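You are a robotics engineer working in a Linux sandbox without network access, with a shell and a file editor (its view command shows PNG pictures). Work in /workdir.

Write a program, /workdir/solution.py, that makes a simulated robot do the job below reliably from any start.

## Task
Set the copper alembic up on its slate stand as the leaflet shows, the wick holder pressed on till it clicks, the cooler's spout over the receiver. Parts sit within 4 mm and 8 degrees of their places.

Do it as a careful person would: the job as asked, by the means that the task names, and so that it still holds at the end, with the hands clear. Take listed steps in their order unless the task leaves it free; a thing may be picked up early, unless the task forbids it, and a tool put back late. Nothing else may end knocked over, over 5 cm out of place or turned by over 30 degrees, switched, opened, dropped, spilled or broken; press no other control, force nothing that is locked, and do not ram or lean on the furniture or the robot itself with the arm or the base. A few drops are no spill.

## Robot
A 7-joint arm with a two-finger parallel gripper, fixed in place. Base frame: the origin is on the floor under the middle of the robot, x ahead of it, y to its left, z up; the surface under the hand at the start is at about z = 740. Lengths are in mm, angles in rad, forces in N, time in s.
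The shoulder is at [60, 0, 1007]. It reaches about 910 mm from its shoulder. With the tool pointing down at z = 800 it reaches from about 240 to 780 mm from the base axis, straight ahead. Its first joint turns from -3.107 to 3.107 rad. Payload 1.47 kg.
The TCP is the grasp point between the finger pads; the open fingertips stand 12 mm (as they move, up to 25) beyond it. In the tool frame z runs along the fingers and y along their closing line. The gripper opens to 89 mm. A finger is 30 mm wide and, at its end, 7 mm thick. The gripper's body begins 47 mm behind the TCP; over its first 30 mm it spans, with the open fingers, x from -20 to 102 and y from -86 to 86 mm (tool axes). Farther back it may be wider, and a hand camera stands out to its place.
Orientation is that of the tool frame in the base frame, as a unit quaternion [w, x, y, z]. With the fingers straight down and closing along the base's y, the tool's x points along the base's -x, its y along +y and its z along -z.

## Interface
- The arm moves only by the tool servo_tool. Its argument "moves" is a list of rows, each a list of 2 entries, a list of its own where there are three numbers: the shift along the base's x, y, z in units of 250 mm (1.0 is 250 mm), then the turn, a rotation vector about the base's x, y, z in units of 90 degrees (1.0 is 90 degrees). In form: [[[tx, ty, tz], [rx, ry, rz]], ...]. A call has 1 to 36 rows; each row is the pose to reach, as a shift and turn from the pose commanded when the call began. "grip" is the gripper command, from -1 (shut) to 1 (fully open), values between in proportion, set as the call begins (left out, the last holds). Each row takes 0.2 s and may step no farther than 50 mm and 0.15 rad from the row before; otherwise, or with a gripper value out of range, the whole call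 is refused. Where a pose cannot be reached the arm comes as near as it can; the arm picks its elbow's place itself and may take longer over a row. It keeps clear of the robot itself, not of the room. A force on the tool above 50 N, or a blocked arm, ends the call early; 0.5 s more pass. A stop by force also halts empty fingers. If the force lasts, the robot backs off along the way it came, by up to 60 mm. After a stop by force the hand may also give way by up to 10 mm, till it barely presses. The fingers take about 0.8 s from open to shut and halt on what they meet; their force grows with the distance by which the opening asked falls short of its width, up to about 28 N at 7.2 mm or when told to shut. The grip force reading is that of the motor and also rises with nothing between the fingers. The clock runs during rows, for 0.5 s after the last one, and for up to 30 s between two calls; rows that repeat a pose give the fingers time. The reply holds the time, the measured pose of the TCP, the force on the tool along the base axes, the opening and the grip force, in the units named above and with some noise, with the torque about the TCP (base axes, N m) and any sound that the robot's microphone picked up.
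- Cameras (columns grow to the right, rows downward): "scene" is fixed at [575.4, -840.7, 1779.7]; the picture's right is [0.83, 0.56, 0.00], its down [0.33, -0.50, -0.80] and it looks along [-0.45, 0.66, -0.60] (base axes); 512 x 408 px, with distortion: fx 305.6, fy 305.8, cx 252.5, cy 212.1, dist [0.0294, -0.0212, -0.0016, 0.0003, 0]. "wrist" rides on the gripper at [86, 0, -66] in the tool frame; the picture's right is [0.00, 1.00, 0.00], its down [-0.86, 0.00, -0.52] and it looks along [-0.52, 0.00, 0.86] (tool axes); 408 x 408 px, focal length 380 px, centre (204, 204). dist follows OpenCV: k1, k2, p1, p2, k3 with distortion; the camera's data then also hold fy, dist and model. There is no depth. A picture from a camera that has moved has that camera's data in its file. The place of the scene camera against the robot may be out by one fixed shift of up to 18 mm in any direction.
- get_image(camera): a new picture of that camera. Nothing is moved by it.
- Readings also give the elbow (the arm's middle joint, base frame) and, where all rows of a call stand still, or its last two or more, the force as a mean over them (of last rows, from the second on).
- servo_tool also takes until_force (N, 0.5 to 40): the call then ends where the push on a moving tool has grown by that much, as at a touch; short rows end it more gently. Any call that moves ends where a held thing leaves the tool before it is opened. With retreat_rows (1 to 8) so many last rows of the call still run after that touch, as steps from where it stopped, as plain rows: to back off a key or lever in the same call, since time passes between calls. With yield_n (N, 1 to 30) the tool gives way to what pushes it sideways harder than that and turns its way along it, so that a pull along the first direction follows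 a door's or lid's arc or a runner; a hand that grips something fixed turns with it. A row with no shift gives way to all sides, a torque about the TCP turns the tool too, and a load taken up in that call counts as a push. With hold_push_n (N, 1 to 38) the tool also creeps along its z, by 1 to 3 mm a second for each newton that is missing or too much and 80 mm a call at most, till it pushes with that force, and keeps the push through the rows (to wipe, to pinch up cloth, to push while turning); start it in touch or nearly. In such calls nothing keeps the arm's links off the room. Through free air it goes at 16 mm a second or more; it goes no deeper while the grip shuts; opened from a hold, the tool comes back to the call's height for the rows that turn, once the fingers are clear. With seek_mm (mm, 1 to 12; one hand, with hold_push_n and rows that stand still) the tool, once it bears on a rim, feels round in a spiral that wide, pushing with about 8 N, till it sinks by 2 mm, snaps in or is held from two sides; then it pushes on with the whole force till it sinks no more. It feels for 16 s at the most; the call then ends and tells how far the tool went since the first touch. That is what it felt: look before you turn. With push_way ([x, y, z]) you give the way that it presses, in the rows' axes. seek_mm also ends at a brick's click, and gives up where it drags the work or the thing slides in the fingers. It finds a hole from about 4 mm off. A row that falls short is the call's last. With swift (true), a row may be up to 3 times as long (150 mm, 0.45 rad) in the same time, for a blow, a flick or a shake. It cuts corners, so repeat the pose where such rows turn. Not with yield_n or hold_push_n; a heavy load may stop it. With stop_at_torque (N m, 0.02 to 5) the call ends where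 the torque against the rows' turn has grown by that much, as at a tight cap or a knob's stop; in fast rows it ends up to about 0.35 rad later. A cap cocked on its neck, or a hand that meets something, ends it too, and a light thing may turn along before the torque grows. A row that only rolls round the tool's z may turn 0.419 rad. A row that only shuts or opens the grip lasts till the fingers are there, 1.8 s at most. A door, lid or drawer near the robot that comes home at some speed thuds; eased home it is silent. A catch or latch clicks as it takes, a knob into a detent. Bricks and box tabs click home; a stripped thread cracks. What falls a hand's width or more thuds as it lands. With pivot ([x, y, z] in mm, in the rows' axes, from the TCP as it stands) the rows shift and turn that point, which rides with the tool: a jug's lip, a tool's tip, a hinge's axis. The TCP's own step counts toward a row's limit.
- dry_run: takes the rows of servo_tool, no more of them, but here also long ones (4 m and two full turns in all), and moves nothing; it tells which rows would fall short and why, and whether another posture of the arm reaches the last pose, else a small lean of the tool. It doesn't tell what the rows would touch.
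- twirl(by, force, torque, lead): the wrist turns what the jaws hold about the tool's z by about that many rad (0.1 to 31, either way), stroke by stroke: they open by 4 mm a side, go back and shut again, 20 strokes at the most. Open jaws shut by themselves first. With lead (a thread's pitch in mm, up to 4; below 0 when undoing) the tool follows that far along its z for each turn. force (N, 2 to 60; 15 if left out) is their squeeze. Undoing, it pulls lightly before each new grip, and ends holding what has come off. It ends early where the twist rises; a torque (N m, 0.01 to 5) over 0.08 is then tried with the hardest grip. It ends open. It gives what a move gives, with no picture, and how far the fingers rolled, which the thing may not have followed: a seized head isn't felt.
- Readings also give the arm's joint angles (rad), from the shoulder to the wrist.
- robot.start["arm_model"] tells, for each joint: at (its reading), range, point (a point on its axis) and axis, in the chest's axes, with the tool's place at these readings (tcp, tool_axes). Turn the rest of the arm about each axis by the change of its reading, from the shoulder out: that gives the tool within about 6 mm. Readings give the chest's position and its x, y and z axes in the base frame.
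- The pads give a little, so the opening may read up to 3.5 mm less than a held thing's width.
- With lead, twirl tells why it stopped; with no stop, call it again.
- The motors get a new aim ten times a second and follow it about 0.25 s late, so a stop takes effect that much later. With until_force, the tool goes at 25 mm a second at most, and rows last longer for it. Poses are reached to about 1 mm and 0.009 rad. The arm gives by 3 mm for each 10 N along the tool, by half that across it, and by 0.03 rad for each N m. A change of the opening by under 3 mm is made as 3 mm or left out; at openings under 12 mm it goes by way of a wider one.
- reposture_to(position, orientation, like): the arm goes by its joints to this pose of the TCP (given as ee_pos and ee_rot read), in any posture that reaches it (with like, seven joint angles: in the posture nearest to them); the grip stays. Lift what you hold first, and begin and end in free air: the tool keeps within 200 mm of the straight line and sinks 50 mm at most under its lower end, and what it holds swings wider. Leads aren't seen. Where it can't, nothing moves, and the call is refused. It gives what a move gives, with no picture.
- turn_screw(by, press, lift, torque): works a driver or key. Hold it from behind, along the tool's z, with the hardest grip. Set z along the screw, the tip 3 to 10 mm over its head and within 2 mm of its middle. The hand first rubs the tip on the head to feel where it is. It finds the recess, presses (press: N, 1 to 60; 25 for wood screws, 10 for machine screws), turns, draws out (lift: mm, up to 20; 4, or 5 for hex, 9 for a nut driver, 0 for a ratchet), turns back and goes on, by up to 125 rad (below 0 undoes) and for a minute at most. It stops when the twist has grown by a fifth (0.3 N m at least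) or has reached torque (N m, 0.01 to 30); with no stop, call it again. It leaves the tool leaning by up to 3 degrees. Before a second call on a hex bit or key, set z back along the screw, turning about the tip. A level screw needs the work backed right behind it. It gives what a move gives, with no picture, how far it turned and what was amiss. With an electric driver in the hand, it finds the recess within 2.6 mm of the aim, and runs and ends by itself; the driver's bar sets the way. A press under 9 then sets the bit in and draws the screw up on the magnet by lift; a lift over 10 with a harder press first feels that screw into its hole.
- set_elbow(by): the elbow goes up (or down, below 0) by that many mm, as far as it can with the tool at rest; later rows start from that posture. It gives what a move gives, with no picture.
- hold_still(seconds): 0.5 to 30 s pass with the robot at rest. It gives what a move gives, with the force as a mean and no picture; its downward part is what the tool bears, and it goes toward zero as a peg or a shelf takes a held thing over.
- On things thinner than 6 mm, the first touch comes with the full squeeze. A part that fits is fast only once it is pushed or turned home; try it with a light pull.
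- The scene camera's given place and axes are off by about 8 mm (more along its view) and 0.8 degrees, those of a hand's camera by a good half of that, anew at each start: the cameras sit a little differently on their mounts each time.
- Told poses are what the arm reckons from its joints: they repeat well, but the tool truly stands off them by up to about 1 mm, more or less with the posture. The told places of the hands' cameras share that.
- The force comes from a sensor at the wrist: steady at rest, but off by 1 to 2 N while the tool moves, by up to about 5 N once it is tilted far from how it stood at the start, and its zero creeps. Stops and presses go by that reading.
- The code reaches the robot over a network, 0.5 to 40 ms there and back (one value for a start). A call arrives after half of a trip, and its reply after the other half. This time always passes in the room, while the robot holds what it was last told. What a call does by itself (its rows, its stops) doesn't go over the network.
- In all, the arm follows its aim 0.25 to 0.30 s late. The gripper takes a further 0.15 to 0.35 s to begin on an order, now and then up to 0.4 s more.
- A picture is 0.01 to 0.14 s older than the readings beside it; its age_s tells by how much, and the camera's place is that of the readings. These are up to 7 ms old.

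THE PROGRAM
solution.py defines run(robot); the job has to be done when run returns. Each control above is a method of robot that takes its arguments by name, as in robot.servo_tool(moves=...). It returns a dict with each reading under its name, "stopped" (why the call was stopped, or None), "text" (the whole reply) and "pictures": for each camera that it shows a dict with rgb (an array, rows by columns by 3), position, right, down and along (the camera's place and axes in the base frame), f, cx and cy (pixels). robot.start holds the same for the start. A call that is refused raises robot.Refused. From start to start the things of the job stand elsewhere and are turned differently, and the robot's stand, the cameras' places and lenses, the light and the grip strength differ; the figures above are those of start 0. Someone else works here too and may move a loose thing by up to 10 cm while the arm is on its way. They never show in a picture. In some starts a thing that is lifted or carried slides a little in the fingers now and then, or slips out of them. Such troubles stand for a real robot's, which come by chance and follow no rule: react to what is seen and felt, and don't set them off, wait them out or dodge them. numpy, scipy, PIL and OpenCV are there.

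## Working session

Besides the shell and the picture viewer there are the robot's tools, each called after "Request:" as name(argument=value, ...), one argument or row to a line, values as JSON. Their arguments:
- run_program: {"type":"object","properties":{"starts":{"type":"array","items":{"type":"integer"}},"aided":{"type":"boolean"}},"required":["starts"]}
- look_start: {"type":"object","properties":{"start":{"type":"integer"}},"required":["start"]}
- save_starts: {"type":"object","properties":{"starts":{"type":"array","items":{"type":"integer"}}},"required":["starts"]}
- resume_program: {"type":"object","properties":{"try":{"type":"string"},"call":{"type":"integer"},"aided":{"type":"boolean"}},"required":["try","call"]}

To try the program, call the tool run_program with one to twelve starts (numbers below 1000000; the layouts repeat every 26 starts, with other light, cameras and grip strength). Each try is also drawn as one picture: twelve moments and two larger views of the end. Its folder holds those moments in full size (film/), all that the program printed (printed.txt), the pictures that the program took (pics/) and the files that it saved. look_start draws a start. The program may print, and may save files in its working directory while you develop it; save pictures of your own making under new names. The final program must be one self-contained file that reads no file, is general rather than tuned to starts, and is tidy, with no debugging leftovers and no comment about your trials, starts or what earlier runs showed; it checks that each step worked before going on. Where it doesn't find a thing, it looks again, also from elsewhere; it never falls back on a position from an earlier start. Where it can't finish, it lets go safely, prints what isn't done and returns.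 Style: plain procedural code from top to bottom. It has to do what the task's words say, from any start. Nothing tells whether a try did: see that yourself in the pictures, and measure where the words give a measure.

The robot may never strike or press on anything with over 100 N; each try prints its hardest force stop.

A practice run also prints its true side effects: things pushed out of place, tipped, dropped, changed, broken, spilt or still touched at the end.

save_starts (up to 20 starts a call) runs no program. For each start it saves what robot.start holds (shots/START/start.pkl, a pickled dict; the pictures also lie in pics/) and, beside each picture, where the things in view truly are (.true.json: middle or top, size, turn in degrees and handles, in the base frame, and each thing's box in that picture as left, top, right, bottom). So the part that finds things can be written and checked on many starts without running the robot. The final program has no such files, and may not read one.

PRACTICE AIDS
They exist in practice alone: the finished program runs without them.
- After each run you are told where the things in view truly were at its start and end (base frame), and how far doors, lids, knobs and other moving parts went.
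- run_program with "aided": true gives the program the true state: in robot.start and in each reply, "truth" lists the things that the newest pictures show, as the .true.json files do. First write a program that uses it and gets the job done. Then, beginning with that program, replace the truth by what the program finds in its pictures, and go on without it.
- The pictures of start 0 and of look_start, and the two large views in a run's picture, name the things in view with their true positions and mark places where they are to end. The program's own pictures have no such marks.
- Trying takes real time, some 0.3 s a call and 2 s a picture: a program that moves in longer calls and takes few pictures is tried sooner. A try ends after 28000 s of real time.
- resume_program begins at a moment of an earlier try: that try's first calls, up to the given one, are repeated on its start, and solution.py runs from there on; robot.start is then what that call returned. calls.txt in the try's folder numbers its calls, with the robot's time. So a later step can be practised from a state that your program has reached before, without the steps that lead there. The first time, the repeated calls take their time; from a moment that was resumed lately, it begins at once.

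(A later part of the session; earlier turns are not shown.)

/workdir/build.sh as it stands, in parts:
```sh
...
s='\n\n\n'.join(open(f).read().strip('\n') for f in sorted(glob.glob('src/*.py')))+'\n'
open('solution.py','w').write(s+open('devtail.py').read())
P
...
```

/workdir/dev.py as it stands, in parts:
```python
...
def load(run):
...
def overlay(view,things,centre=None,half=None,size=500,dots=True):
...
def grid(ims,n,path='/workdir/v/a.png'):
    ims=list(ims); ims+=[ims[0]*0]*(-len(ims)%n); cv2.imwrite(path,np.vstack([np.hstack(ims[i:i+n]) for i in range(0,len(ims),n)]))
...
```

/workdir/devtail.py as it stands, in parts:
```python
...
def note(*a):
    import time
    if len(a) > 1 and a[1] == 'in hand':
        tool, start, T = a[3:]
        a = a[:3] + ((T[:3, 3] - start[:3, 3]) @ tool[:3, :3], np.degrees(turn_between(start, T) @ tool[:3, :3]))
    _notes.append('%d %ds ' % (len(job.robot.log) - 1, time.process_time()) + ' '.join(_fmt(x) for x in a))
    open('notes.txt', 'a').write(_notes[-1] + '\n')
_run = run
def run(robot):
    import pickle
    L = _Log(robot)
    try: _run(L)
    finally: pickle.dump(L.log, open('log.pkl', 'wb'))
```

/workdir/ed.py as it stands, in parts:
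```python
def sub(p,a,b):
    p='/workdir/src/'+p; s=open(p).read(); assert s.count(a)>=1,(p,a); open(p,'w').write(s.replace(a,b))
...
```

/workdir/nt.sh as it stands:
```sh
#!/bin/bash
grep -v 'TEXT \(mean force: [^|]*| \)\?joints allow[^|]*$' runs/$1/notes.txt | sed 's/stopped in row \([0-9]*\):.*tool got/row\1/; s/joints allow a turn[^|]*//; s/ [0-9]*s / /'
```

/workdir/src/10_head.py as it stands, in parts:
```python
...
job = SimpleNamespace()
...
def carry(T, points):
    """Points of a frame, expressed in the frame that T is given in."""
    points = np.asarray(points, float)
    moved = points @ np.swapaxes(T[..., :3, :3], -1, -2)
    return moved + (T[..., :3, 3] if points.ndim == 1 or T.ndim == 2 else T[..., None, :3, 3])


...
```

```bash
cd /workdir && python3 - <<'P'
from ed import *
sub('devtail.py', "if len(a) > 1 and a[1] == 'in hand':", "if len(a) > 1 and isinstance(a[1], str) and a[1] == 'in hand':") if False else None
s=open('devtail.py').read()
s=s.replace("if len(a) > 1 and a[1] == 'in hand':", "if len(a) > 1 and isinstance(a[1], str) and a[1] == 'in hand':")
s=s.replace("""    try: _run(L)
    finally:""","""    try: _run(L)
    except Exception:
        import traceback
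        open('notes.txt', 'a').write(traceback.format_exc()); print('CRASH')
    finally:""")
open('devtail.py','w').write(s)
P
cat ed.py show.py dev.py; ls runs; ./nt.sh 012_start0; echo; ./nt.sh 012_start25
```

```text
def sub(p,a,b):
    p='/workdir/src/'+p; s=open(p).read(); assert s.count(a)>=1,(p,a); open(p,'w').write(s.replace(a,b))
def redo(p,name,new):
    import re
    p='/workdir/src/'+p; s=open(p).read()
    m=re.search(r'^(@functools.cache\n)?def '+name+r'\(.*?(?=^\S|\Z)'.replace('.*?','[^\n]*\n.*?'),s,re.S|re.M); assert m,(p,name)
    open(p,'w').write((s[:m.start()]+(new.strip('\n')+'\n\n\n' if new.strip() else '')+s[m.end():]).rstrip('\n')+'\n')
# show.py run call... : pictures with the state as it was after the following call
exec(open('/workdir/dev.py').read())
V,T=load(sys.argv[1]); W={v.call:v for v in V}; ims=[]
for c in map(int,sys.argv[2:]):
    v=W[min(k for k in W if k>=c)]; s=next((r['state'] for n,k,r in job.log[v.call+1:] if 'state' in r),v.state); job.mount_error=s['mount_error']
    th=[(THINGS[n],X) for n,X in s['poses'].items() if n not in('board','leaflet')]+([(PARTS[s['held']],v.tool@s['in_hand'])] if s['held'] else [])
    im=overlay(v,[],size=600); k=600/408
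    for m,X in th:
        e=edge_evidence(m,X,v,[o for o in th if o[0] is not m],2,500)
        for p in (e.pixels+.5)*k: cv2.circle(im,(int(p[0]*8),int(p[1]*8)),7,(255,255,0),-1,cv2.LINE_AA,3)
    cv2.putText(im,str(v.call),(5,20),0,.7,(0,0,255),2); ims.append(im)
grid(ims,3)
import pickle,glob,time,sys,re
def _src(pat): return ''.join(open(f).read() for f in sorted(glob.glob('/workdir/src/'+pat)))
exec(compile(_src('*.py'),'all','exec'))
def load(run):
    L=job.log=pickle.load(open(f'/workdir/runs/{run}/log.pkl','rb')); d=L[0][2]
    job.arm=SimpleNamespace(**{k:np.array(v,float) for k,v in d['arm_model'].items()}); job.arm.axis=unit(job.arm.axis)
    job.chest=pose(d['chest position']); job.shoulder=carry(job.chest,job.arm.point[0])
    job.held=None; job.seated=[]; take_readings(d); job.mount_error=np.eye(4)
    job.mount=np.linalg.inv(job.tool)@told_pose(d['pictures']['wrist'])
    V=[];T={}
    for i,(n,k,r) in enumerate(L):
        if 'ee_pos' in r: take_readings(r)
        for t in r.get('truth',[]):
            if 'size' in t: T.setdefault(t['name'].split()[-1],t)
        if n=='get_image' and 'wrist' in r['pictures']:
            job.mount_error=r.get('state',{}).get('mount_error',np.eye(4)); v=make_view(r['pictures']['wrist']); v.state=r.get('state'); v.name=r.get('name'); v.truth={t['name'].split()[-1]:t for t in r.get('truth',[])}; v.call=i; V.append(v)
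    return V,T
def remask(V):
    for v in V: v.open=open_pixels(v)
def overlay(view,things,centre=None,half=None,size=500,dots=True):
    if centre is None: u,s=np.array([203.5,203.5]),204
    else: u,z=project(view,np.array(centre,float)); s=half*view.f/z
    k=size/(2*s); M=np.array([[1/k,0,u[0]-s],[0,1/k,u[1]-s]])
    im=cv2.warpAffine((view.rgb[:,:,::-1]**0.75*255).astype('u1'),M,(size,size),flags=cv2.INTER_CUBIC|cv2.WARP_INVERSE_MAP)
    for m,T in things:
        e=edge_evidence(m,T,view,(),2,3000)
        for p in (e.pixels-u+s)*k: cv2.circle(im,(int(p[0]*8),int(p[1]*8)),8,(255,255,0),-1,cv2.LINE_AA,3)
    return im
def grid(ims,n,path='/workdir/v/a.png'):
    ims=list(ims); ims+=[ims[0]*0]*(-len(ims)%n); cv2.imwrite(path,np.vstack([np.hstack(ims[i:i+n]) for i in range(0,len(ims),n)]))
def mk(*pieces,middle=(0,0,0)): return SimpleNamespace(pieces=list(pieces),middle=np.array(middle,float))
np.set_printoptions(precision=2,suppress=True,linewidth=170)
def accumulate(views,T,rmax,z0,z1,step=0.25,n=72,sector=None):
    r,z=np.meshgrid(np.arange(0.5,rmax,step),np.arange(z1,z0,-step))
    a=np.arange(n)*2*np.pi/n
    if sector: a=np.linspace(*sector,n)
    tot=np.zeros(r.shape);cnt=np.zeros(r.shape)
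    for v in views:
        for t in a:
            P=carry(T,np.stack([r*np.cos(t),r*np.sin(t),z],-1).reshape(-1,3)); w=T[:3,:3]@[-np.sin(t),np.cos(t),0]
            p,_=project(v,P); p2,_=project(v,P+0.1*w); d=unit(p2-p).astype('f4')
            ok=sample(v.open,p)>0
            ax,dn=sample(v.across,p),sample(v.downward,p)
            c=np.linalg.norm(ax*d[:,1:]-dn*d[:,:1],axis=1); l=np.linalg.norm(ax*d[:,:1]+dn*d[:,1:],axis=1)
            s=np.maximum(c-1.0*l,0); s=s/(s+0.06)
            tot+=(s*ok).reshape(r.shape);cnt+=ok.reshape(r.shape)
    return tot/(cnt+1)
def show_acc(A,rmax,z0,z1,step=0.25,k=3,outline=None,g=1.5):
    im=cv2.resize((np.clip(A/A.max(),0,1)**g*255).astype('u1'),None,fx=k,fy=k,interpolation=cv2.INTER_CUBIC)
    im=cv2.applyColorMap(im,cv2.COLORMAP_INFERNO)
    X=lambda r:int(((r-0.5)/step+0.5)*k); Y=lambda z:int(((z1-z)/step+0.5)*k)
    o=im.copy()
    for r in range(5,int(rmax),5): cv2.line(o,(X(r),0),(X(r),5000),(255,255,255),1)
    for z in range(int(np.ceil(z0/5)*5),int(z1),5): cv2.line(o,(0,Y(z)),(5000,Y(z)),(255,255,255),1)
    im=cv2.addWeighted(im,.75,o,.25,0)
    for r in range(5,int(rmax),5): cv2.putText(im,str(r),(X(r)-8,12),0,.4,(255,255,255))
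    for z in range(int(np.ceil(z0/5)*5),int(z1),5): cv2.putText(im,str(z),(0,Y(z)+4),0,.4,(255,255,255))
    for ol in outline or []:
        cv2.polylines(im,[np.array([(X(r),Y(z)) for r,z in ol])],False,(255,255,0),1,cv2.LINE_AA)
    return im
def peaks(A,z1,step=0.25,n=8):
    m=(A==ndimage.maximum_filter(A,5)); i,j=np.nonzero(m); o=np.argsort(-A[i,j])[:n]
    return [(float(0.5+j[k]*step),float(z1-i[k]*step),round(float(A[i[k],j[k]]),2)) for k in o]
def hcat(ims,path='/workdir/v/a.png'):
    h=max(i.shape[0] for i in ims); cv2.imwrite(path,np.hstack([np.pad(i,((0,h-i.shape[0]),(0,4),(0,0))) for i in ims]))
def shape_gain(build,P,pts_local,gain_local):
    m=build(**P); cols=[]
    best=np.full(len(pts_local),1e9); info=np.zeros((len(pts_local),3))
    for k,s in enumerate(m.pieces):
        if s.kind=='turned':
            l=pts_local-s.at; rz=np.c_[np.hypot(l[:,0],l[:,1]),l[:,2]]
            for i in range(len(s.corners)-1):
                a,b=s.corners[i],s.corners[i+1]; t=np.clip((rz-a)@(b-a)/((b-a)@(b-a)),0,1); d=np.linalg.norm(rz-a-t[:,None]*(b-a),axis=1)
                u=d<best-1e-6; best[u]=d[u]; info[u]=np.c_[0*t+k,0*t+i,t][u]
        elif s.kind=='slab':
            d=np.sort(np.minimum(abs(pts_local-s.low),abs(pts_local-s.high)),1)[:,1]; u=d<best-1e-6; best[u]=d[u]; info[u]=[k,0,0]
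        else:
            D=np.linalg.norm(pts_local[:,None]-s.centres,axis=2); d=abs(D.min(1)-s.radius); u=d<best-1e-6; best[u]=d[u]; info[u]=np.c_[0*d+k,0*d,D.argmin(1)/(len(s.centres)-1)][u]
    for key in P:
        m2=build(**{**P,key:P[key]+0.01}); d=np.zeros_like(pts_local)
        for k,(s,s2) in enumerate(zip(m.pieces,m2.pieces)):
            u=info[:,0]==k; p=pts_local[u]
            if s.kind=='turned':
                i=info[u,1].astype(int); t=info[u,2:]; dc=s2.corners-s.corners; e=dc[i]*(1-t)+dc[i+1]*t
                d[u]=unit((p-s.at)*[1,1,0])*e[:,:1]+UP*e[:,1:]+(s2.at-s.at)
            elif s.kind=='slab':
                d[u]=(abs(p-s.low)<.01)*(s2.low-s.low)+(abs(p-s.high)<.01)*(s2.high-s.high)
            else:
                if len(s.centres)!=len(s2.centres): continue
                i=np.rint(info[u,2]*(len(s.centres)-1)).astype(int)
                d[u]=s2.centres[i]-s.centres[i]+unit(p-s.centres[i])*(s2.radius-s.radius)
        cols.append((d*gain_local).sum(1)/0.01)
    return np.stack(cols,1)
def fit_shape(build,P,sets,free_mount=False,pose_spread=(4,4,1e-3,1e-4,1e-4,.02),widths=(2,1.5,1.2,1,1,.8),pspread=1.0):
    """sets: list of [T,views,mount_error,(pose_spread)]"""
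    P=dict(P); P0=dict(P); n=len(P)
    for w in widths:
        m=build(**P); St=[];G=[]
        for j,S in enumerate(sets):
            T,views=S[:2]; job.mount_error=S[2]
            for v in views:
                e=edge_evidence(m,T,v,(),4,2000); c=camera_of(v)
                if len(e.points)==0: continue
                g=np.zeros((len(e.points),n+12*len(sets)))
                g[:,:n]=shape_gain(build,P,carry(np.linalg.inv(T),e.points),e.gain@T[:3,:3])
                g[:,n+12*j:n+12*j+6]=rigid_gain(e,T[:3,3])
                g[:,n+12*j+6:n+12*j+12]=-rigid_gain(e,c[:3,3])@np.kron(np.eye(2),c[:3,:3])
                St.append(e.strength);G.append(g)
        St=np.concatenate(St);G=np.concatenate(G)
        sp=np.r_[[pspread]*n,np.concatenate([np.r_[S[3] if len(S)>3 else pose_spread,([4]*3+[.008]*3) if free_mount else [1e-5]*6] for S in sets])]
        home=np.zeros(len(sp)); home[:n]=[P0[k]-P[k] for k in P]
        st=least_squares(St,G,sp,home,w)
        for k,key in enumerate(P): P[key]+=st[k]
        for j,S in enumerate(sets):
            s=st[n+12*j:n+12*j+12]; S[0]=nudged(S[0],s[:6],S[0][:3,3]); S[2]=S[2]@pose(s[6:9],s[9:])
    print('support',round(edge_support(St),3),{k:round(float(v),2) for k,v in P.items()})
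    return P
def setup(run):
    g=pickle.load(open('/workdir/v/gt.pkl','rb'))[run]
    V,T=load(run); job.mount_error=g['me']; remask(V); S=g['stand']; job.table=S[2,3]-12
    job.poses={'stand':S,'board':S,'posts':S,'pipe':g['pipe'],'leaflet':g['leaflet']}
    P=carry(S,np.stack(combinations(np.arange(-130,131,10),[-45,45],[SLATE]),1))
    job.slate_colour=np.median(np.concatenate([sample(v.rgb,project(v,P)[0])[sample(v.open,project(v,P)[0])>0] for v in V if v.name=='stand']),0)
    return V,T,g
def colour_view(v):
    c=np.maximum(colour_maps(v).astype('f4'),0)@np.array([[1,.3,0],[1,1,0],[1,0,1],[0,.4,1],[.5,.5,.5]],'f4')
    return SimpleNamespace(**{**v.__dict__,'rgb':c.clip(0,1)})
def note(*a): print(*[np.round(x,2) if isinstance(x,(np.ndarray,float,np.floating)) else x for x in a if not(isinstance(x,np.ndarray) and x.shape==(4,4))])
002_start1
004_start4
005_start0
006_start0
007_start0
008_start0
009_start21
009_start6
010_start13
010_start18
010_start2
010_start21
010_start24
010_start7
011_start0
011_start9
012_start0
012_start25
012_start9
44 burner located 0.98 <[271.6 270.5 752.7] t0.0>
44 burner plan True 0.94 22 17 <[271.6 270.5 801.4] t180.0> <[0.00 0.00 48.7] t180.0>
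47 burner before the grip 0.40 <[271.5 270.5 752.7] t0.0>
49 burner at the grip None 0.73 [0.30 0.00 -0.10]
50 burner gripped 21.6 22 [0.20 0.00 0.10]
52 burner in hand 0.37 [-0.10 0.07 -0.07] [-0.01 -0.03 0.00]
54 burner in hand 0.36 [-0.88 0.12 0.96] [0.01 -2.03 0.00]
54 burner base seen 0.43 [-0.41 -0.14 0.00]
58 burner lowered row8 [0.11 0.15 3.87] [0.00 -0.30 -0.20] [-0.05 0.03 -0.02]
59 burner lowered row4 [0.11 0.05 3.77] [0.10 -0.40 -0.20] [-0.01 0.02 -0.01]
60 burner lowered row6 [0.31 0.05 3.27] [0.10 -0.40 -0.50] [0.00 0.05 0.00]
62 burner in hand 0.36 [-0.01 0.02 0.00] [0.02 -0.01 0.00]
62 burner base seen 0.44 [-0.10 -0.04 0.00]
66 burner lowered row8 [0.22 0.31 4.27] [-0.30 -0.70 0.10] [0.00 0.02 0.00]
67 burner lowered row4 [0.22 0.11 4.07] [-0.10 -0.40 0.00] [-0.01 0.00 -0.01]
68 burner lowered row5 [0.12 -0.09 3.57] [0.00 -0.40 -0.60] [-0.02 0.03 0.00]
70 burner in hand 0.36 [0.00 -0.01 0.02] [0.01 -0.01 0.00]
70 burner base seen 0.45 [-0.19 -0.06 -0.00]
74 burner lowered row8 [-0.28 0.54 5.1] [-0.50 -0.40 -0.10] [0.00 0.02 -0.01]
75 burner lowered row5 [-0.38 0.54 4.86] [-0.50 -0.50 0.20] [-0.02 0.00 -0.02]
76 burner lowered row6 [-0.68 0.74 4.56] [-0.30 -0.50 0.40] [-0.01 0.02 -0.02]
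78 burner in hand 0.38 [0.01 -0.20 0.02] [0.03 -0.01 0.00]
78 burner base seen 0.44 [-0.03 -0.19 0.00]
82 burner lowered row7 [0.14 -0.20 5.4] [-0.10 -0.40 0.00] [-0.01 0.01 0.00]
83 burner lowered row4 [0.04 -0.30 5.2] [-0.10 -0.40 -0.10] [0.00 0.01 -0.01]
84 burner lowered row5 [0.04 -0.60 4.94] [-0.20 -0.50 -0.10] [-0.01 -0.02 -0.01]
86 burner in hand 0.36 [0.04 0.13 -0.01] [-0.02 0.00 -0.00]
86 burner base seen 0.44 [-0.21 -0.02 0.00]
90 burner lowered row11 [1.23 0.39 0.55] [1.00 0.20 0.10] [0.06 -0.05 -0.01]
97 burner checked 0.33 [-0.67 -0.69 1.07] 1.07 0
105 wick holder located 1.19 <[537.4 175.8 750.8] t0.0>
105 wick holder plan True 2.01 22 17 <[542.2 177.0 782.2] t180.0> <[4.86 1.19 31.5] t180.0>
110 wick holder before the grip 0.45 <[537.4 175.8 750.8] t0.0>
112 wick holder at the grip None 1.23 [-0.10 -0.10 0.00]
113 wick holder gripped 21.6 22 [-0.10 0.20 0.00]
115 wick holder in hand 0.43 [-0.00 -0.03 -0.02] [-0.01 -0.01 0.00]
119 wick holder in hand 0.43 [-0.04 -0.09 -0.06] [-0.01 -0.03 0.00]
119 wick holder base seen 0.32 [0.09 0.10 0.00]
123 wick holder lowered row8 [0.45 0.60 7.1] [-0.20 -0.30 1.90] [-0.01 -0.01 0.00]
124 wick holder lowered row6 [0.45 0.60 7.0] [-0.10 -0.20 2.20] [-0.04 0.01 0.00]
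125 wick holder lowered row6 [0.55 0.80 7.0] [-0.40 -0.50 2.30] [-0.03 -0.01 0.00]
127 wick holder in hand 0.44 [0.00 0.02 -0.02] [-0.01 -0.03 -0.00]
127 wick holder base seen 0.31 [0.09 0.05 0.00]
131 wick holder lowered row8 [0.45 0.56 7.1] [-0.50 0.00 1.60] [0.00 -0.06 0.00]
132 wick holder lowered row6 [0.45 0.56 6.9] [-0.40 -0.10 2.30] [-0.01 -0.04 -0.01]
133 wick holder lowered row7 [0.45 0.56 6.8] [-0.20 -0.60 3.50] [0.01 0.01 0.01]
135 wick holder in hand 0.45 [-0.02 0.00 -0.03] [-0.01 -0.02 -0.00]
135 wick holder base seen 0.32 [0.07 -0.24 0.00]
139 wick holder lowered row6 [-0.52 0.64 7.5] [-1.00 0.70 1.80] [0.03 -0.01 -0.01]
140 wick holder lowered row5 [-0.22 0.64 7.2] [-1.60 1.10 2.20] [0.04 0.01 0.00]
141 wick holder lowered row7 [0.48 0.64 7.2] [-1.30 0.80 2.50] [0.00 0.00 -0.01]
143 wick holder in hand 0.43 [0.00 0.02 -0.02] [-0.01 -0.03 -0.00]
143 wick holder base seen 0.29 [0.62 -0.50 -0.00]
147 wick holder lowered row7 [0.65 -0.21 7.0] [-0.20 -0.20 1.70] [-0.02 -0.07 0.00]
148 wick holder lowered row5 [0.65 -0.11 7.0] [-0.30 -0.40 2.00] [-0.03 -0.04 0.01]
149 wick holder lowered row6 [0.75 0.19 7.0] [-0.50 -0.60 1.90] [-0.04 -0.02 0.00]
151 wick holder in hand 0.44 [-0.02 0.01 -0.03] [-0.00 -0.03 -0.00]
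151 wick holder base seen 0.31 [0.30 -0.22 0.00]
155 wick holder lowered row7 [0.68 0.11 7.1] [1.30 -0.60 2.20] [-0.05 -0.08 -0.01]
156 wick holder lowered row6 [0.88 0.21 6.6] [1.30 -0.10 2.70] [-0.04 -0.08 0.00]
157 wick holder lowered row8 [0.98 0.41 4.35] [1.10 0.50 1.60] [-0.03 -0.08 -0.01]
158 pressed 10 [1.45 0.48 -0.22] [1.30 -0.50 8.6] None
159 TEXT heard: snap
159 pressed 16 [1.75 1.18 -2.82] [-0.70 -3.30 15.6] snap

52 burner located 0.90 <[389.6 227.3 753.0] t0.0>
52 burner plan True 0.94 22 17 <[389.6 227.3 801.8] t180.0> <[0.00 0.00 48.7] t180.0>
55 burner before the grip 0.37 <[389.6 227.4 753.0] t0.0>
57 burner at the grip None 0.73 [-0.30 0.10 0.60]
58 burner gripped 22.0 22 [-0.10 -0.30 0.40]
60 burner in hand 0.36 [0.04 -0.19 -0.03] [0.02 0.01 -0.00]
62 burner in hand 0.33 [-1.43 -0.28 1.38] [0.05 -2.76 0.00]
62 burner base seen 0.42 [-0.01 0.33 0.00]
66 burner lowered row8 [-0.10 0.14 3.33] [-0.50 -0.40 0.30] [0.02 -0.01 0.01]
67 burner lowered row4 [-0.20 0.04 3.23] [-0.40 -0.40 0.50] [-0.02 0.01 0.00]
68 burner lowered row5 [-0.30 0.14 3.13] [-0.60 -0.40 0.70] [-0.01 -0.01 0.01]
70 burner in hand 0.33 [-0.04 -0.13 -0.01] [0.01 -0.02 0.00]
70 burner base seen 0.43 [0.11 0.20 0.00]
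74 burner lowered row8 [0.27 -0.07 3.93] [-0.30 -0.20 0.50] [-0.04 0.02 0.00]
75 burner lowered row4 [0.07 -0.07 3.73] [-0.30 -0.20 0.50] [-0.04 0.01 0.00]
76 burner lowered row6 [-0.23 -0.07 3.43] [-0.20 -0.30 0.20] [-0.01 0.02 0.01]
78 burner in hand 0.33 [-0.04 -0.01 0.00] [0.00 -0.02 0.00]
78 burner base seen 0.42 [0.03 0.44 0.00]
82 burner lowered row6 [-0.07 0.48 5.2] [-0.30 0.10 0.60] [-0.04 -0.01 0.00]
83 burner lowered row5 [-0.17 0.48 5.1] [-0.50 0.10 0.40] [-0.06 -0.04 0.00]
84 burner lowered row6 [0.03 0.88 5.0] [-0.20 -0.20 0.70] [-0.03 0.01 0.00]
86 burner in hand 0.36 [1.21 0.35 -2.14] [-0.08 -0.50 -0.00]
86 burner base seen 0.42 [0.07 0.41 0.00]
90 burner lowered row7 [0.11 0.02 6.3] [-0.20 -0.30 0.40] [-0.03 -0.01 0.00]
91 burner lowered row4 [0.11 -0.18 6.2] [-0.40 -0.50 0.70] [-0.02 0.04 0.02]
92 burner lowered row6 [0.21 -0.48 5.8] [-0.30 -0.20 0.30] [-0.04 0.00 0.01]
94 burner in hand 0.34 [-0.04 0.05 -0.05] [0.01 -0.01 0.00]
94 burner base seen 0.43 [0.04 0.25 0.00]
98 burner lowered row9 [0.55 0.01 2.79] [2.30 0.90 0.00] [0.05 -0.11 -0.01]
99 burner lowered row6 [1.35 0.51 2.09] [2.10 1.00 0.30] [0.01 -0.12 -0.01]
100 burner lowered row6 [1.35 0.21 1.99] [2.80 1.10 0.80] [0.04 -0.05 0.00]
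107 burner checked 0.32 [-0.40 -0.58 1.41] 0.78 0
113 wick holder located 1.16 <[435.9 181.5 751.3] t0.0>
113 wick holder plan True 2.01 22 17 <[440.6 183.1 782.8] t180.0> <[4.74 1.60 31.5] t180.0>
116 wick holder before the grip 0.46 <[435.9 181.6 751.4] t0.0>
118 wick holder at the grip None 0.93 [0.70 -0.10 0.70]
119 wick holder gripped 21.7 22 [0.20 0.20 0.70]
121 wick holder in hand 0.41 [-0.17 -0.09 -0.22] [-0.00 -0.02 0.00]
124 wick holder in hand 0.45 [0.00 -0.02 0.02] [-0.00 -0.00 0.00]
124 wick holder base seen 0.34 [-0.37 -0.50 0.01]
128 wick holder lowered row8 [0.48 0.41 7.0] [0.00 -0.10 2.20] [-0.02 0.01 0.02]
129 wick holder lowered row6 [0.08 0.41 5.5] [0.50 0.50 0.40] [0.00 0.02 0.01]
130 wick holder lowered row7 [0.58 0.81 4.76] [1.00 0.20 1.20] [0.00 0.03 0.01]
131 pressed 10 [0.85 1.00 -0.12] [-0.90 -1.80 9.9] None
132 TEXT heard: snap
132 pressed 16 [1.35 1.20 -3.22] [-2.00 -2.20 15.7] snap
```

View /workdir/start0/pics/000_scene.png

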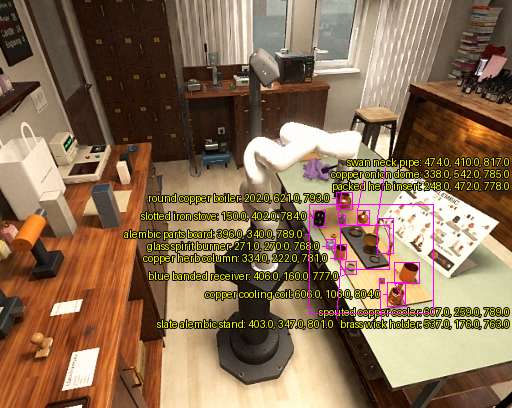

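```bash
cd /workdir && cat calls.py; python3 - <<'P'
exec(open('dev.py').read())
L=pickle.load(open('runs/012_start0/log.pkl','rb'))
for i in (56,57,58,59,60,90,91):
    n,k,r=L[i]
    print(i,n,{a:(b if a!='moves' else (len(b),np.round(np.array(b[-1][0])*250,2))) for a,b in k.items()})
    print('   ',r['text'].replace('\n',' | ')[:520])
for i in (52,54,62,70,78,86,93,94,95,96,97):
    n,k,r=L[i]
    for t in r.get('truth',[]):
        if 'burner' in t['name'] or (i==54 and 'stand' in t['name']): print(i,n,r['ee_pos'],t)
P
```

```text
import pickle,sys,numpy as np
from scipy.spatial.transform import Rotation as R
np.set_printoptions(precision=2,suppress=True,linewidth=200,floatmode='fixed',sign=' ')
L=pickle.load(open(f'runs/{sys.argv[1]}/log.pkl','rb')); p=None
rot=lambda r:R.from_quat(np.roll(r['ee_rot'],-1))
for i,(n,k,r) in enumerate(L[:int(sys.argv[3])+1]):
    if 'ee_pos' not in r: continue
    if i>=int(sys.argv[2]):
        d=np.array(r['ee_pos'])-p['ee_pos']; t=(rot(r)*rot(p).inv()).as_rotvec()*1000
        if n=='servo_tool':
            m=np.array(k['moves'][-1]); print(i,len(k['moves']),'ask',m[0]*250,(m[1]*1570.8).round().astype(int),'got',d,t.round().astype(int),'F',np.array(r['wrist_force']),'o',r['opening'],{a:round(b,2) if isinstance(b,float) else b for a,b in k.items() if a!='moves'},'STOP' if r['stopped'] else '')
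        else: print(i,n,np.array(r['ee_pos'])-k.get('position',0))
    p=r
56 servo_tool {'moves': (3, array([  0.,   0., -20.])), 'until_force': 5}
    clock: 101.2 | ee_pos: [341.8, 406.0, 830.0] | ee_rot: [-0.007, 0.906, 0.423, 0.014] | wrist_force: [0.1, 0.0, -0.5] | moment: [-0.01, 0.02, 0.0] | opening: 21.6 | grasp_force: 27.8 | joint angles: [0.939, 0.253, 0.026, 2.157, -0.014, 0.7, 0.099] | elbow: [132.2, 101.0, 1277.0] | joints allow a turn about the tool's z of: [3.142, -3.316] | chest position: [-0.1, 0.0, 1007.0] | chest axes: [[1.0, 0.0, 0.0], [0.0, 1.0, 0.0], [0.0, 0.0, 1.0]]
57 servo_tool {'moves': (1, array([0.09, 0.18, 0.  ]))}
    clock: 102.0 | ee_pos: [341.9, 406.2, 830.5] | ee_rot: [-0.007, 0.906, 0.423, 0.014] | wrist_force: [0.0, 0.0, -0.5] | moment: [-0.01, 0.0, 0.0] | opening: 21.6 | grasp_force: 28.1 | joint angles: [0.939, 0.253, 0.026, 2.157, -0.014, 0.7, 0.099] | elbow: [132.1, 101.0, 1278.0] | joints allow a turn about the tool's z of: [3.142, -3.316] | chest position: [-0.1, 0.0, 1007.0] | chest axes: [[1.0, 0.0, 0.0], [0.0, 1.0, 0.0], [0.0, 0.0, 1.0]]
58 servo_tool {'moves': (13, array([  0.,   0., -18.])), 'until_force': 4.5}
    clock: 104.1 | ee_pos: [342.0, 406.4, 822.9] | ee_rot: [-0.007, 0.906, 0.423, 0.014] | wrist_force: [0.0, -0.3, -0.2] | moment: [-0.05, 0.03, -0.02] | opening: 21.6 | grasp_force: 28.0 | joint angles: [0.937, 0.269, 0.028, 2.159, -0.016, 0.682, 0.101] | elbow: [135.0, 104.0, 1276.0] | joints allow a turn about the tool's z of: [3.142, -3.316] | chest position: [-0.1, 0.0, 1007.0] | chest axes: [[1.0, 0.0, 0.0], [0.0, 1.0, 0.0], [0.0, 0.0, 1.0]] | stopped in row 8: the force on the tool changed by as much as was ask
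59 servo_tool {'moves': (8, array([  0.  ,   0.  , -10.88])), 'until_force': 7}
    clock: 105.5 | ee_pos: [342.0, 406.3, 822.8] | ee_rot: [-0.007, 0.906, 0.423, 0.014] | wrist_force: [0.1, -0.4, -0.2] | moment: [-0.01, 0.02, -0.01] | opening: 21.6 | grasp_force: 28.1 | joint angles: [0.937, 0.269, 0.028, 2.161, -0.016, 0.681, 0.101] | elbow: [135.0, 104.0, 1276.0] | joints allow a turn about the tool's z of: [3.142, -3.316] | chest position: [-0.1, 0.0, 1007.0] | chest axes: [[1.0, 0.0, 0.0], [0.0, 1.0, 0.0], [0.0, 0.0, 1.0]] | stopped in row 4: the force on the tool changed by as much as was ask
60 servo_tool {'moves': (8, array([  0.  ,   0.  , -10.68])), 'until_force': 10}
    clock: 107.2 | ee_pos: [342.2, 406.3, 822.3] | ee_rot: [-0.007, 0.906, 0.423, 0.014] | wrist_force: [0.1, -0.4, -0.5] | moment: [0.0, 0.05, 0.0] | opening: 21.6 | grasp_force: 27.4 | joint angles: [0.935, 0.269, 0.03, 2.161, -0.016, 0.681, 0.101] | elbow: [135.2, 104.1, 1275.0] | joints allow a turn about the tool's z of: [3.491, -3.316] | chest position: [-0.1, 0.0, 1007.0] | chest axes: [[1.0, 0.0, 0.0], [0.0, 1.0, 0.0], [0.0, 0.0, 1.0]] | stopped in row 6: the force on the tool changed by as much as was asked; t
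90 servo_tool {'moves': (13, array([  0.,   0., -18.])), 'until_force': 4.5}
    clock: 142.1 | ee_pos: [341.5, 406.7, 819.6] | ee_rot: [-0.007, 0.906, 0.423, 0.015] | wrist_force: [1.0, 0.2, 0.1] | moment: [0.06, -0.05, -0.01] | opening: 21.6 | grasp_force: 28.2 | joint angles: [0.904, 0.274, 0.063, 2.164, -0.033, 0.67, 0.115] | elbow: [138.2, 104.1, 1275.1] | joints allow a turn about the tool's z of: [3.491, -3.84] | chest position: [-0.1, 0.0, 1007.0] | chest axes: [[1.0, 0.0, 0.0], [0.0, 1.0, 0.0], [0.0, 0.0, 1.0]] | stopped in row 11: the force on the tool changed by as much as was asked;
91 servo_tool {'moves': (1, array([0., 0., 0.])), 'grip': -0.1216216216216216}
    clock: 143.2 | ee_pos: [340.6, 406.2, 819.5] | ee_rot: [-0.007, 0.906, 0.423, 0.015] | wrist_force: [-0.1, -0.1, 0.0] | mean force: [0.32, 0.1, -0.03] | moment: [0.0, -0.02, 0.0] | opening: 38.8 | grasp_force: 0.0 | joint angles: [0.904, 0.272, 0.065, 2.168, -0.031, 0.67, 0.115] | elbow: [137.0, 104.1, 1275.0] | joints allow a turn about the tool's z of: [3.491, -3.84] | chest position: [-0.1, 0.0, 1007.0] | chest axes: [[1.0, 0.0, 0.0], [0.0, 1.0, 0.0], [0.0, 0.0, 1.0]]Traceback (most recent call last):
  File "<stdin>", line 10, in <module>
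KeyError: 'ee_pos'
```

```bash
cd /workdir && python3 show.py 012_start0 44 47 52 54 86 97
```

```text
(no output)
```

View /workdir/v/a.png

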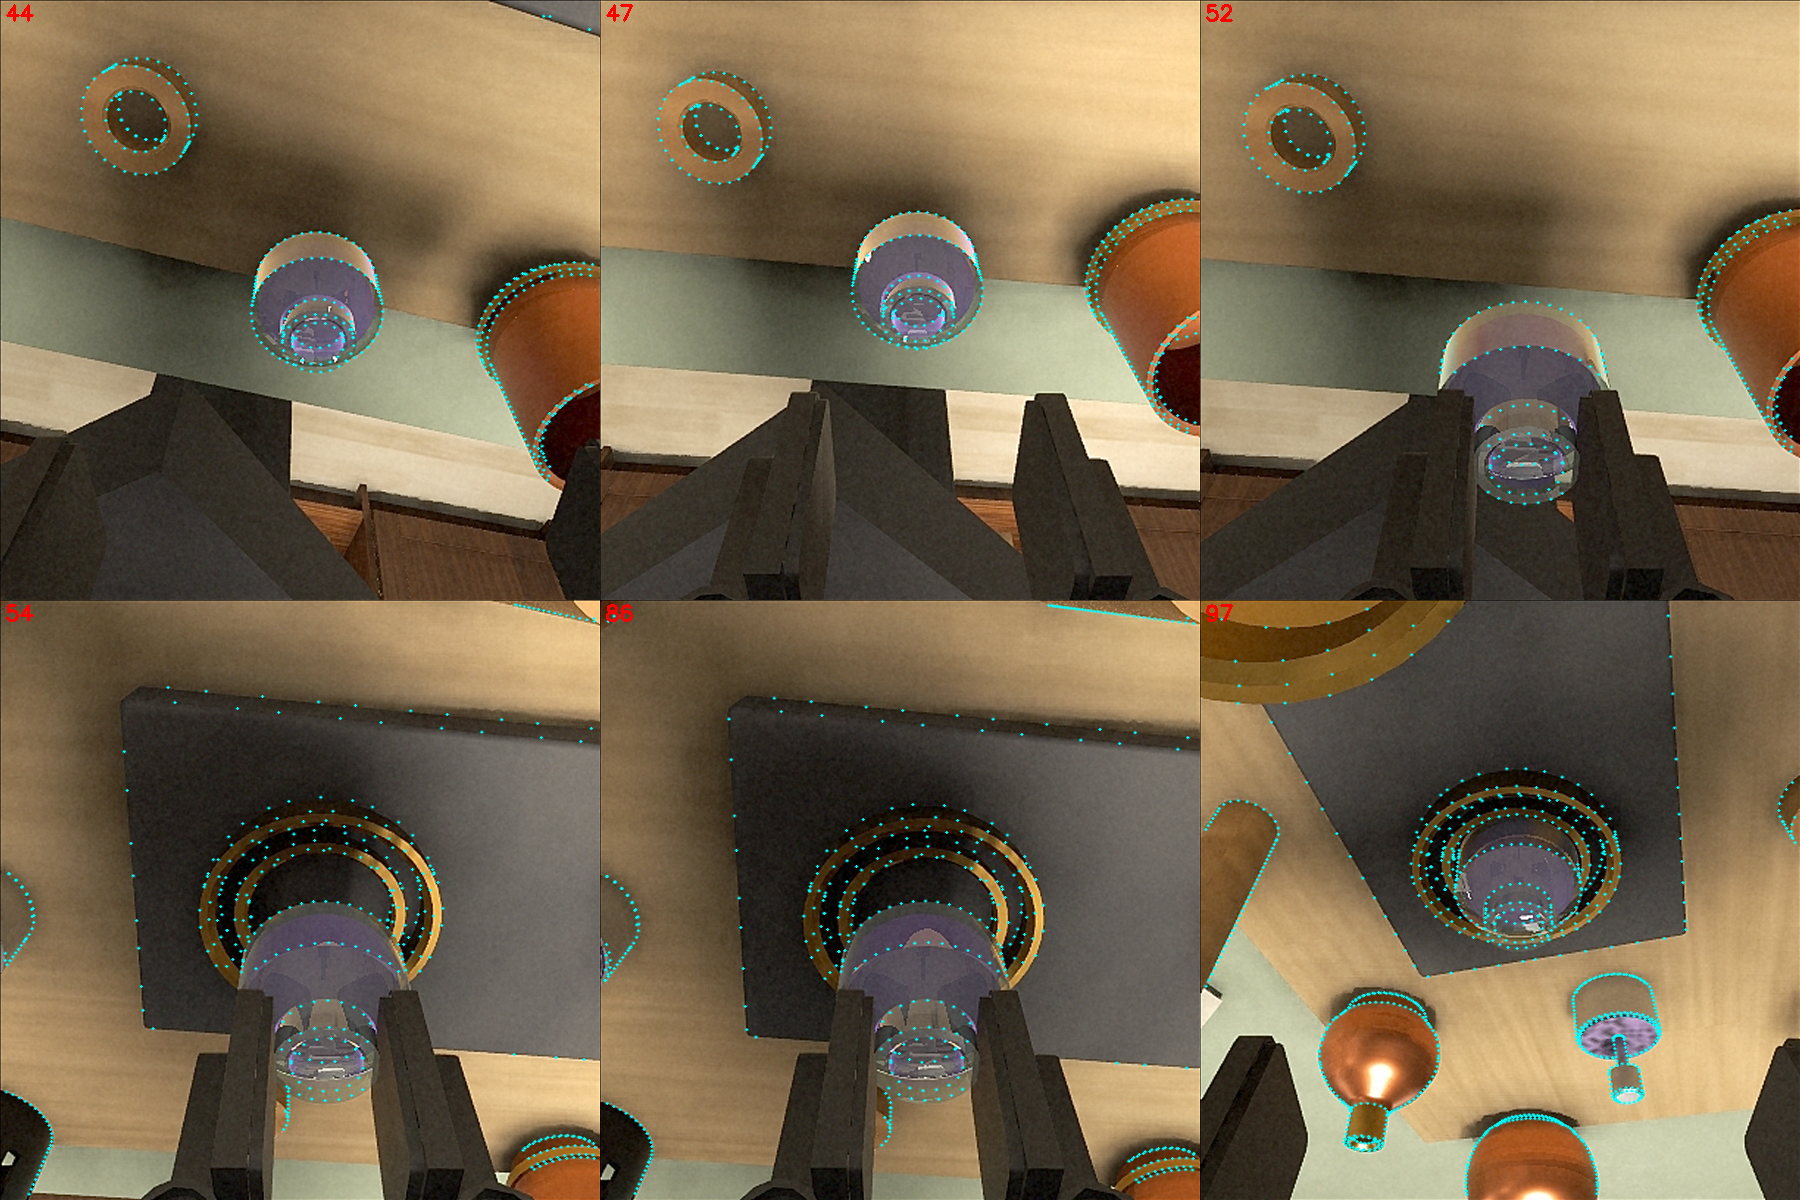

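```bash
cd /workdir && cat > solution.py <<'P'
import numpy as np
def show(tag, r):
    print(tag, r['clock'], r['ee_pos'], r['ee_rot'], r['wrist_force'], r['moment'], r['stopped'], [l for l in r['text'].split('\n') if l.split(':')[0] not in ('clock', 'ee_pos', 'ee_rot', 'wrist_force', 'moment', 'opening', 'grasp_force', 'joint angles', 'elbow', 'chest position', 'chest axes', 'taken') and not l.startswith('joints allow')])
def run(robot):
    show('start', robot.start)
    still = [[[0, 0, 0], [0, 0, 0]]]
    for k in range(3):
        try:
            show('yield+push', robot.servo_tool(moves=still * 10, hold_push_n=6, yield_n=1, push_way=[0, 0, -1]))
        except robot.Refused as e:
            print('refused', e); break
    show('rest', robot.servo_tool(moves=still * 3))
P
```

```text
(no output)
```

Request:
resume_program(
  try="012_start0",
  call=58,
  aided=true,
)

```text
start 0: the program ran to its end; ended at 113 s after 4 calls; force stops 0; side effects: alembic burner is still touched; picture: runs/013_start0/film.png
truly, at the start (base frame, mm): glass spirit burner middle [271.0, 270.0, 768.0], turned -122.0 degrees; slotted iron stove middle [150.0, 402.0, 784.0], turned -57.0 degrees; round copper boiler middle [202.0, 621.0, 793.0], turned -102.0 degrees; copper herb column middle [334.0, 222.0, 781.0], turned 41.0 degrees; packed herb insert middle [248.0, 472.0, 778.0], turned -10.0 degrees; copper onion dome middle [338.0, 542.0, 785.0], turned -136.0 degrees; blue banded receiver middle [406.0, 160.0, 777.0], turned -46.0 degrees; spouted copper cooler middle [607.0, 259.0, 789.0], turned 160.0 degrees; copper cooling coil middle [606.0, 106.0, 804.0], turned 87.0 degrees; swan neck pipe middle [474.0, 410.0, 817.0], turned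 -45.0 degrees; brass wick holder middle [537.0, 176.0, 763.0], turned 96.0 degrees; slate alembic stand middle [403.0, 347.0, 801.0], turned -45.0 degrees; alembic parts board middle [396.0, 340.0, 789.0], turned -45.0 degrees
truly, at the end (base frame, mm): glass spirit burner middle [342.0, 407.0, 786.0], turned -122.0 degrees; slotted iron stove middle [150.0, 402.0, 784.0], turned -57.0 degrees; round copper boiler middle [202.0, 621.0, 793.0], turned -102.0 degrees; copper herb column middle [334.0, 222.0, 781.0], turned 41.0 degrees; packed herb insert middle [248.0, 472.0, 778.0], turned -10.0 degrees; blue banded receiver middle [406.0, 160.0, 777.0], turned -46.0 degrees; spouted copper cooler middle [607.0, 259.0, 789.0], turned 160.0 degrees; copper cooling coil middle [606.0, 106.0, 804.0], turned 87.0 degrees; swan neck pipe middle [474.0, 410.0, 817.0], turned -45.0 degrees; brass wick holder middle [537.0, 176.0, 763.0], turned 96.0 degrees; slate alembic stand middle [403.0, 347.0, 801.0], turned -45.0 degrees; alembic parts board middle [396.0, 340.0, 789.0], turned -45.0 degrees; alembic leaflet middle [643.0, 554.0, 873.0], turned -32.0 degrees
start 104.1 [342.2, 406.4, 823.3] [-0.007, 0.906, 0.423, 0.014] [0.0, -0.3, -0.2] [-0.05, 0.03, -0.02] stopped in row 8: the force on the tool changed by as much as was asked; the commanded pose now lies on the row's line, as far along as the tool got ["stopped in row 8: the force on the tool changed by as much as was asked; the commanded pose now lies on the row's line, as far along as the tool got"]
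yield+push 106.7 [341.6, 406.1, 819.4] [-0.01, 0.905, 0.424, 0.016] [-0.7, 0.3, 4.7] [-0.07, 0.03, -0.03] None ['mean force: [-0.82, -0.6, 3.99]']
yield+push 109.2 [341.6, 406.0, 819.4] [-0.011, 0.905, 0.424, 0.018] [0.2, 0.7, 5.5] [0.04, 0.1, -0.02] None ['mean force: [-0.28, 0.53, 5.28]']
yield+push 111.8 [341.6, 406.0, 819.4] [-0.011, 0.905, 0.424, 0.018] [-0.1, 1.1, 5.4] [0.0, 0.03, 0.01] None ['mean force: [0.11, 0.74, 5.43]']
rest 112.9 [341.6, 406.0, 819.4] [-0.011, 0.905, 0.424, 0.018] [-0.2, 0.7, 5.6] [0.07, 0.04, 0.01] None ['mean force: [0.1, 0.74, 5.43]']
```

```bash
cd /workdir && export OMP_NUM_THREADS=1 && python3 - <<'P'
exec(open('dev.py').read())
ims=[]
for run,calls in (('012_start0',(42,44,47,52,54,97)),('012_start25',(50,52,55,60,62,107))):
    V,T=load(run); W={v.call:v for v in V}
    print([v.call for v in V])
    for c in calls:
        v=W[min(k for k in W if k>=c)]; s=next((r['state'] for n,k,r in job.log[v.call+1:] if 'state' in r),v.state); job.mount_error=s['mount_error']
        X=v.tool@s['in_hand'] if s['held']=='burner' else s['poses']['burner']
        im=overlay(v,[],carry(X,[0,0,16]),30,450); cv2.putText(im,str(v.call),(5,20),0,.7,(0,0,255),2); ims.append(im)
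grid(ims,4)
P
```

```text
[2, 4, 6, 8, 10, 12, 14, 16, 18, 20, 22, 24, 26, 28, 30, 32, 34, 36, 38, 40, 42, 44, 47, 52, 54, 62, 70, 78, 86, 95, 97, 101, 105, 110, 115, 119, 127, 135, 143, 151]
[3, 5, 7, 9, 11, 13, 15, 17, 19, 22, 24, 26, 28, 30, 32, 34, 36, 38, 40, 44, 48, 50, 52, 55, 60, 62, 70, 78, 86, 94, 105, 107, 111, 113, 116, 121, 124]
```

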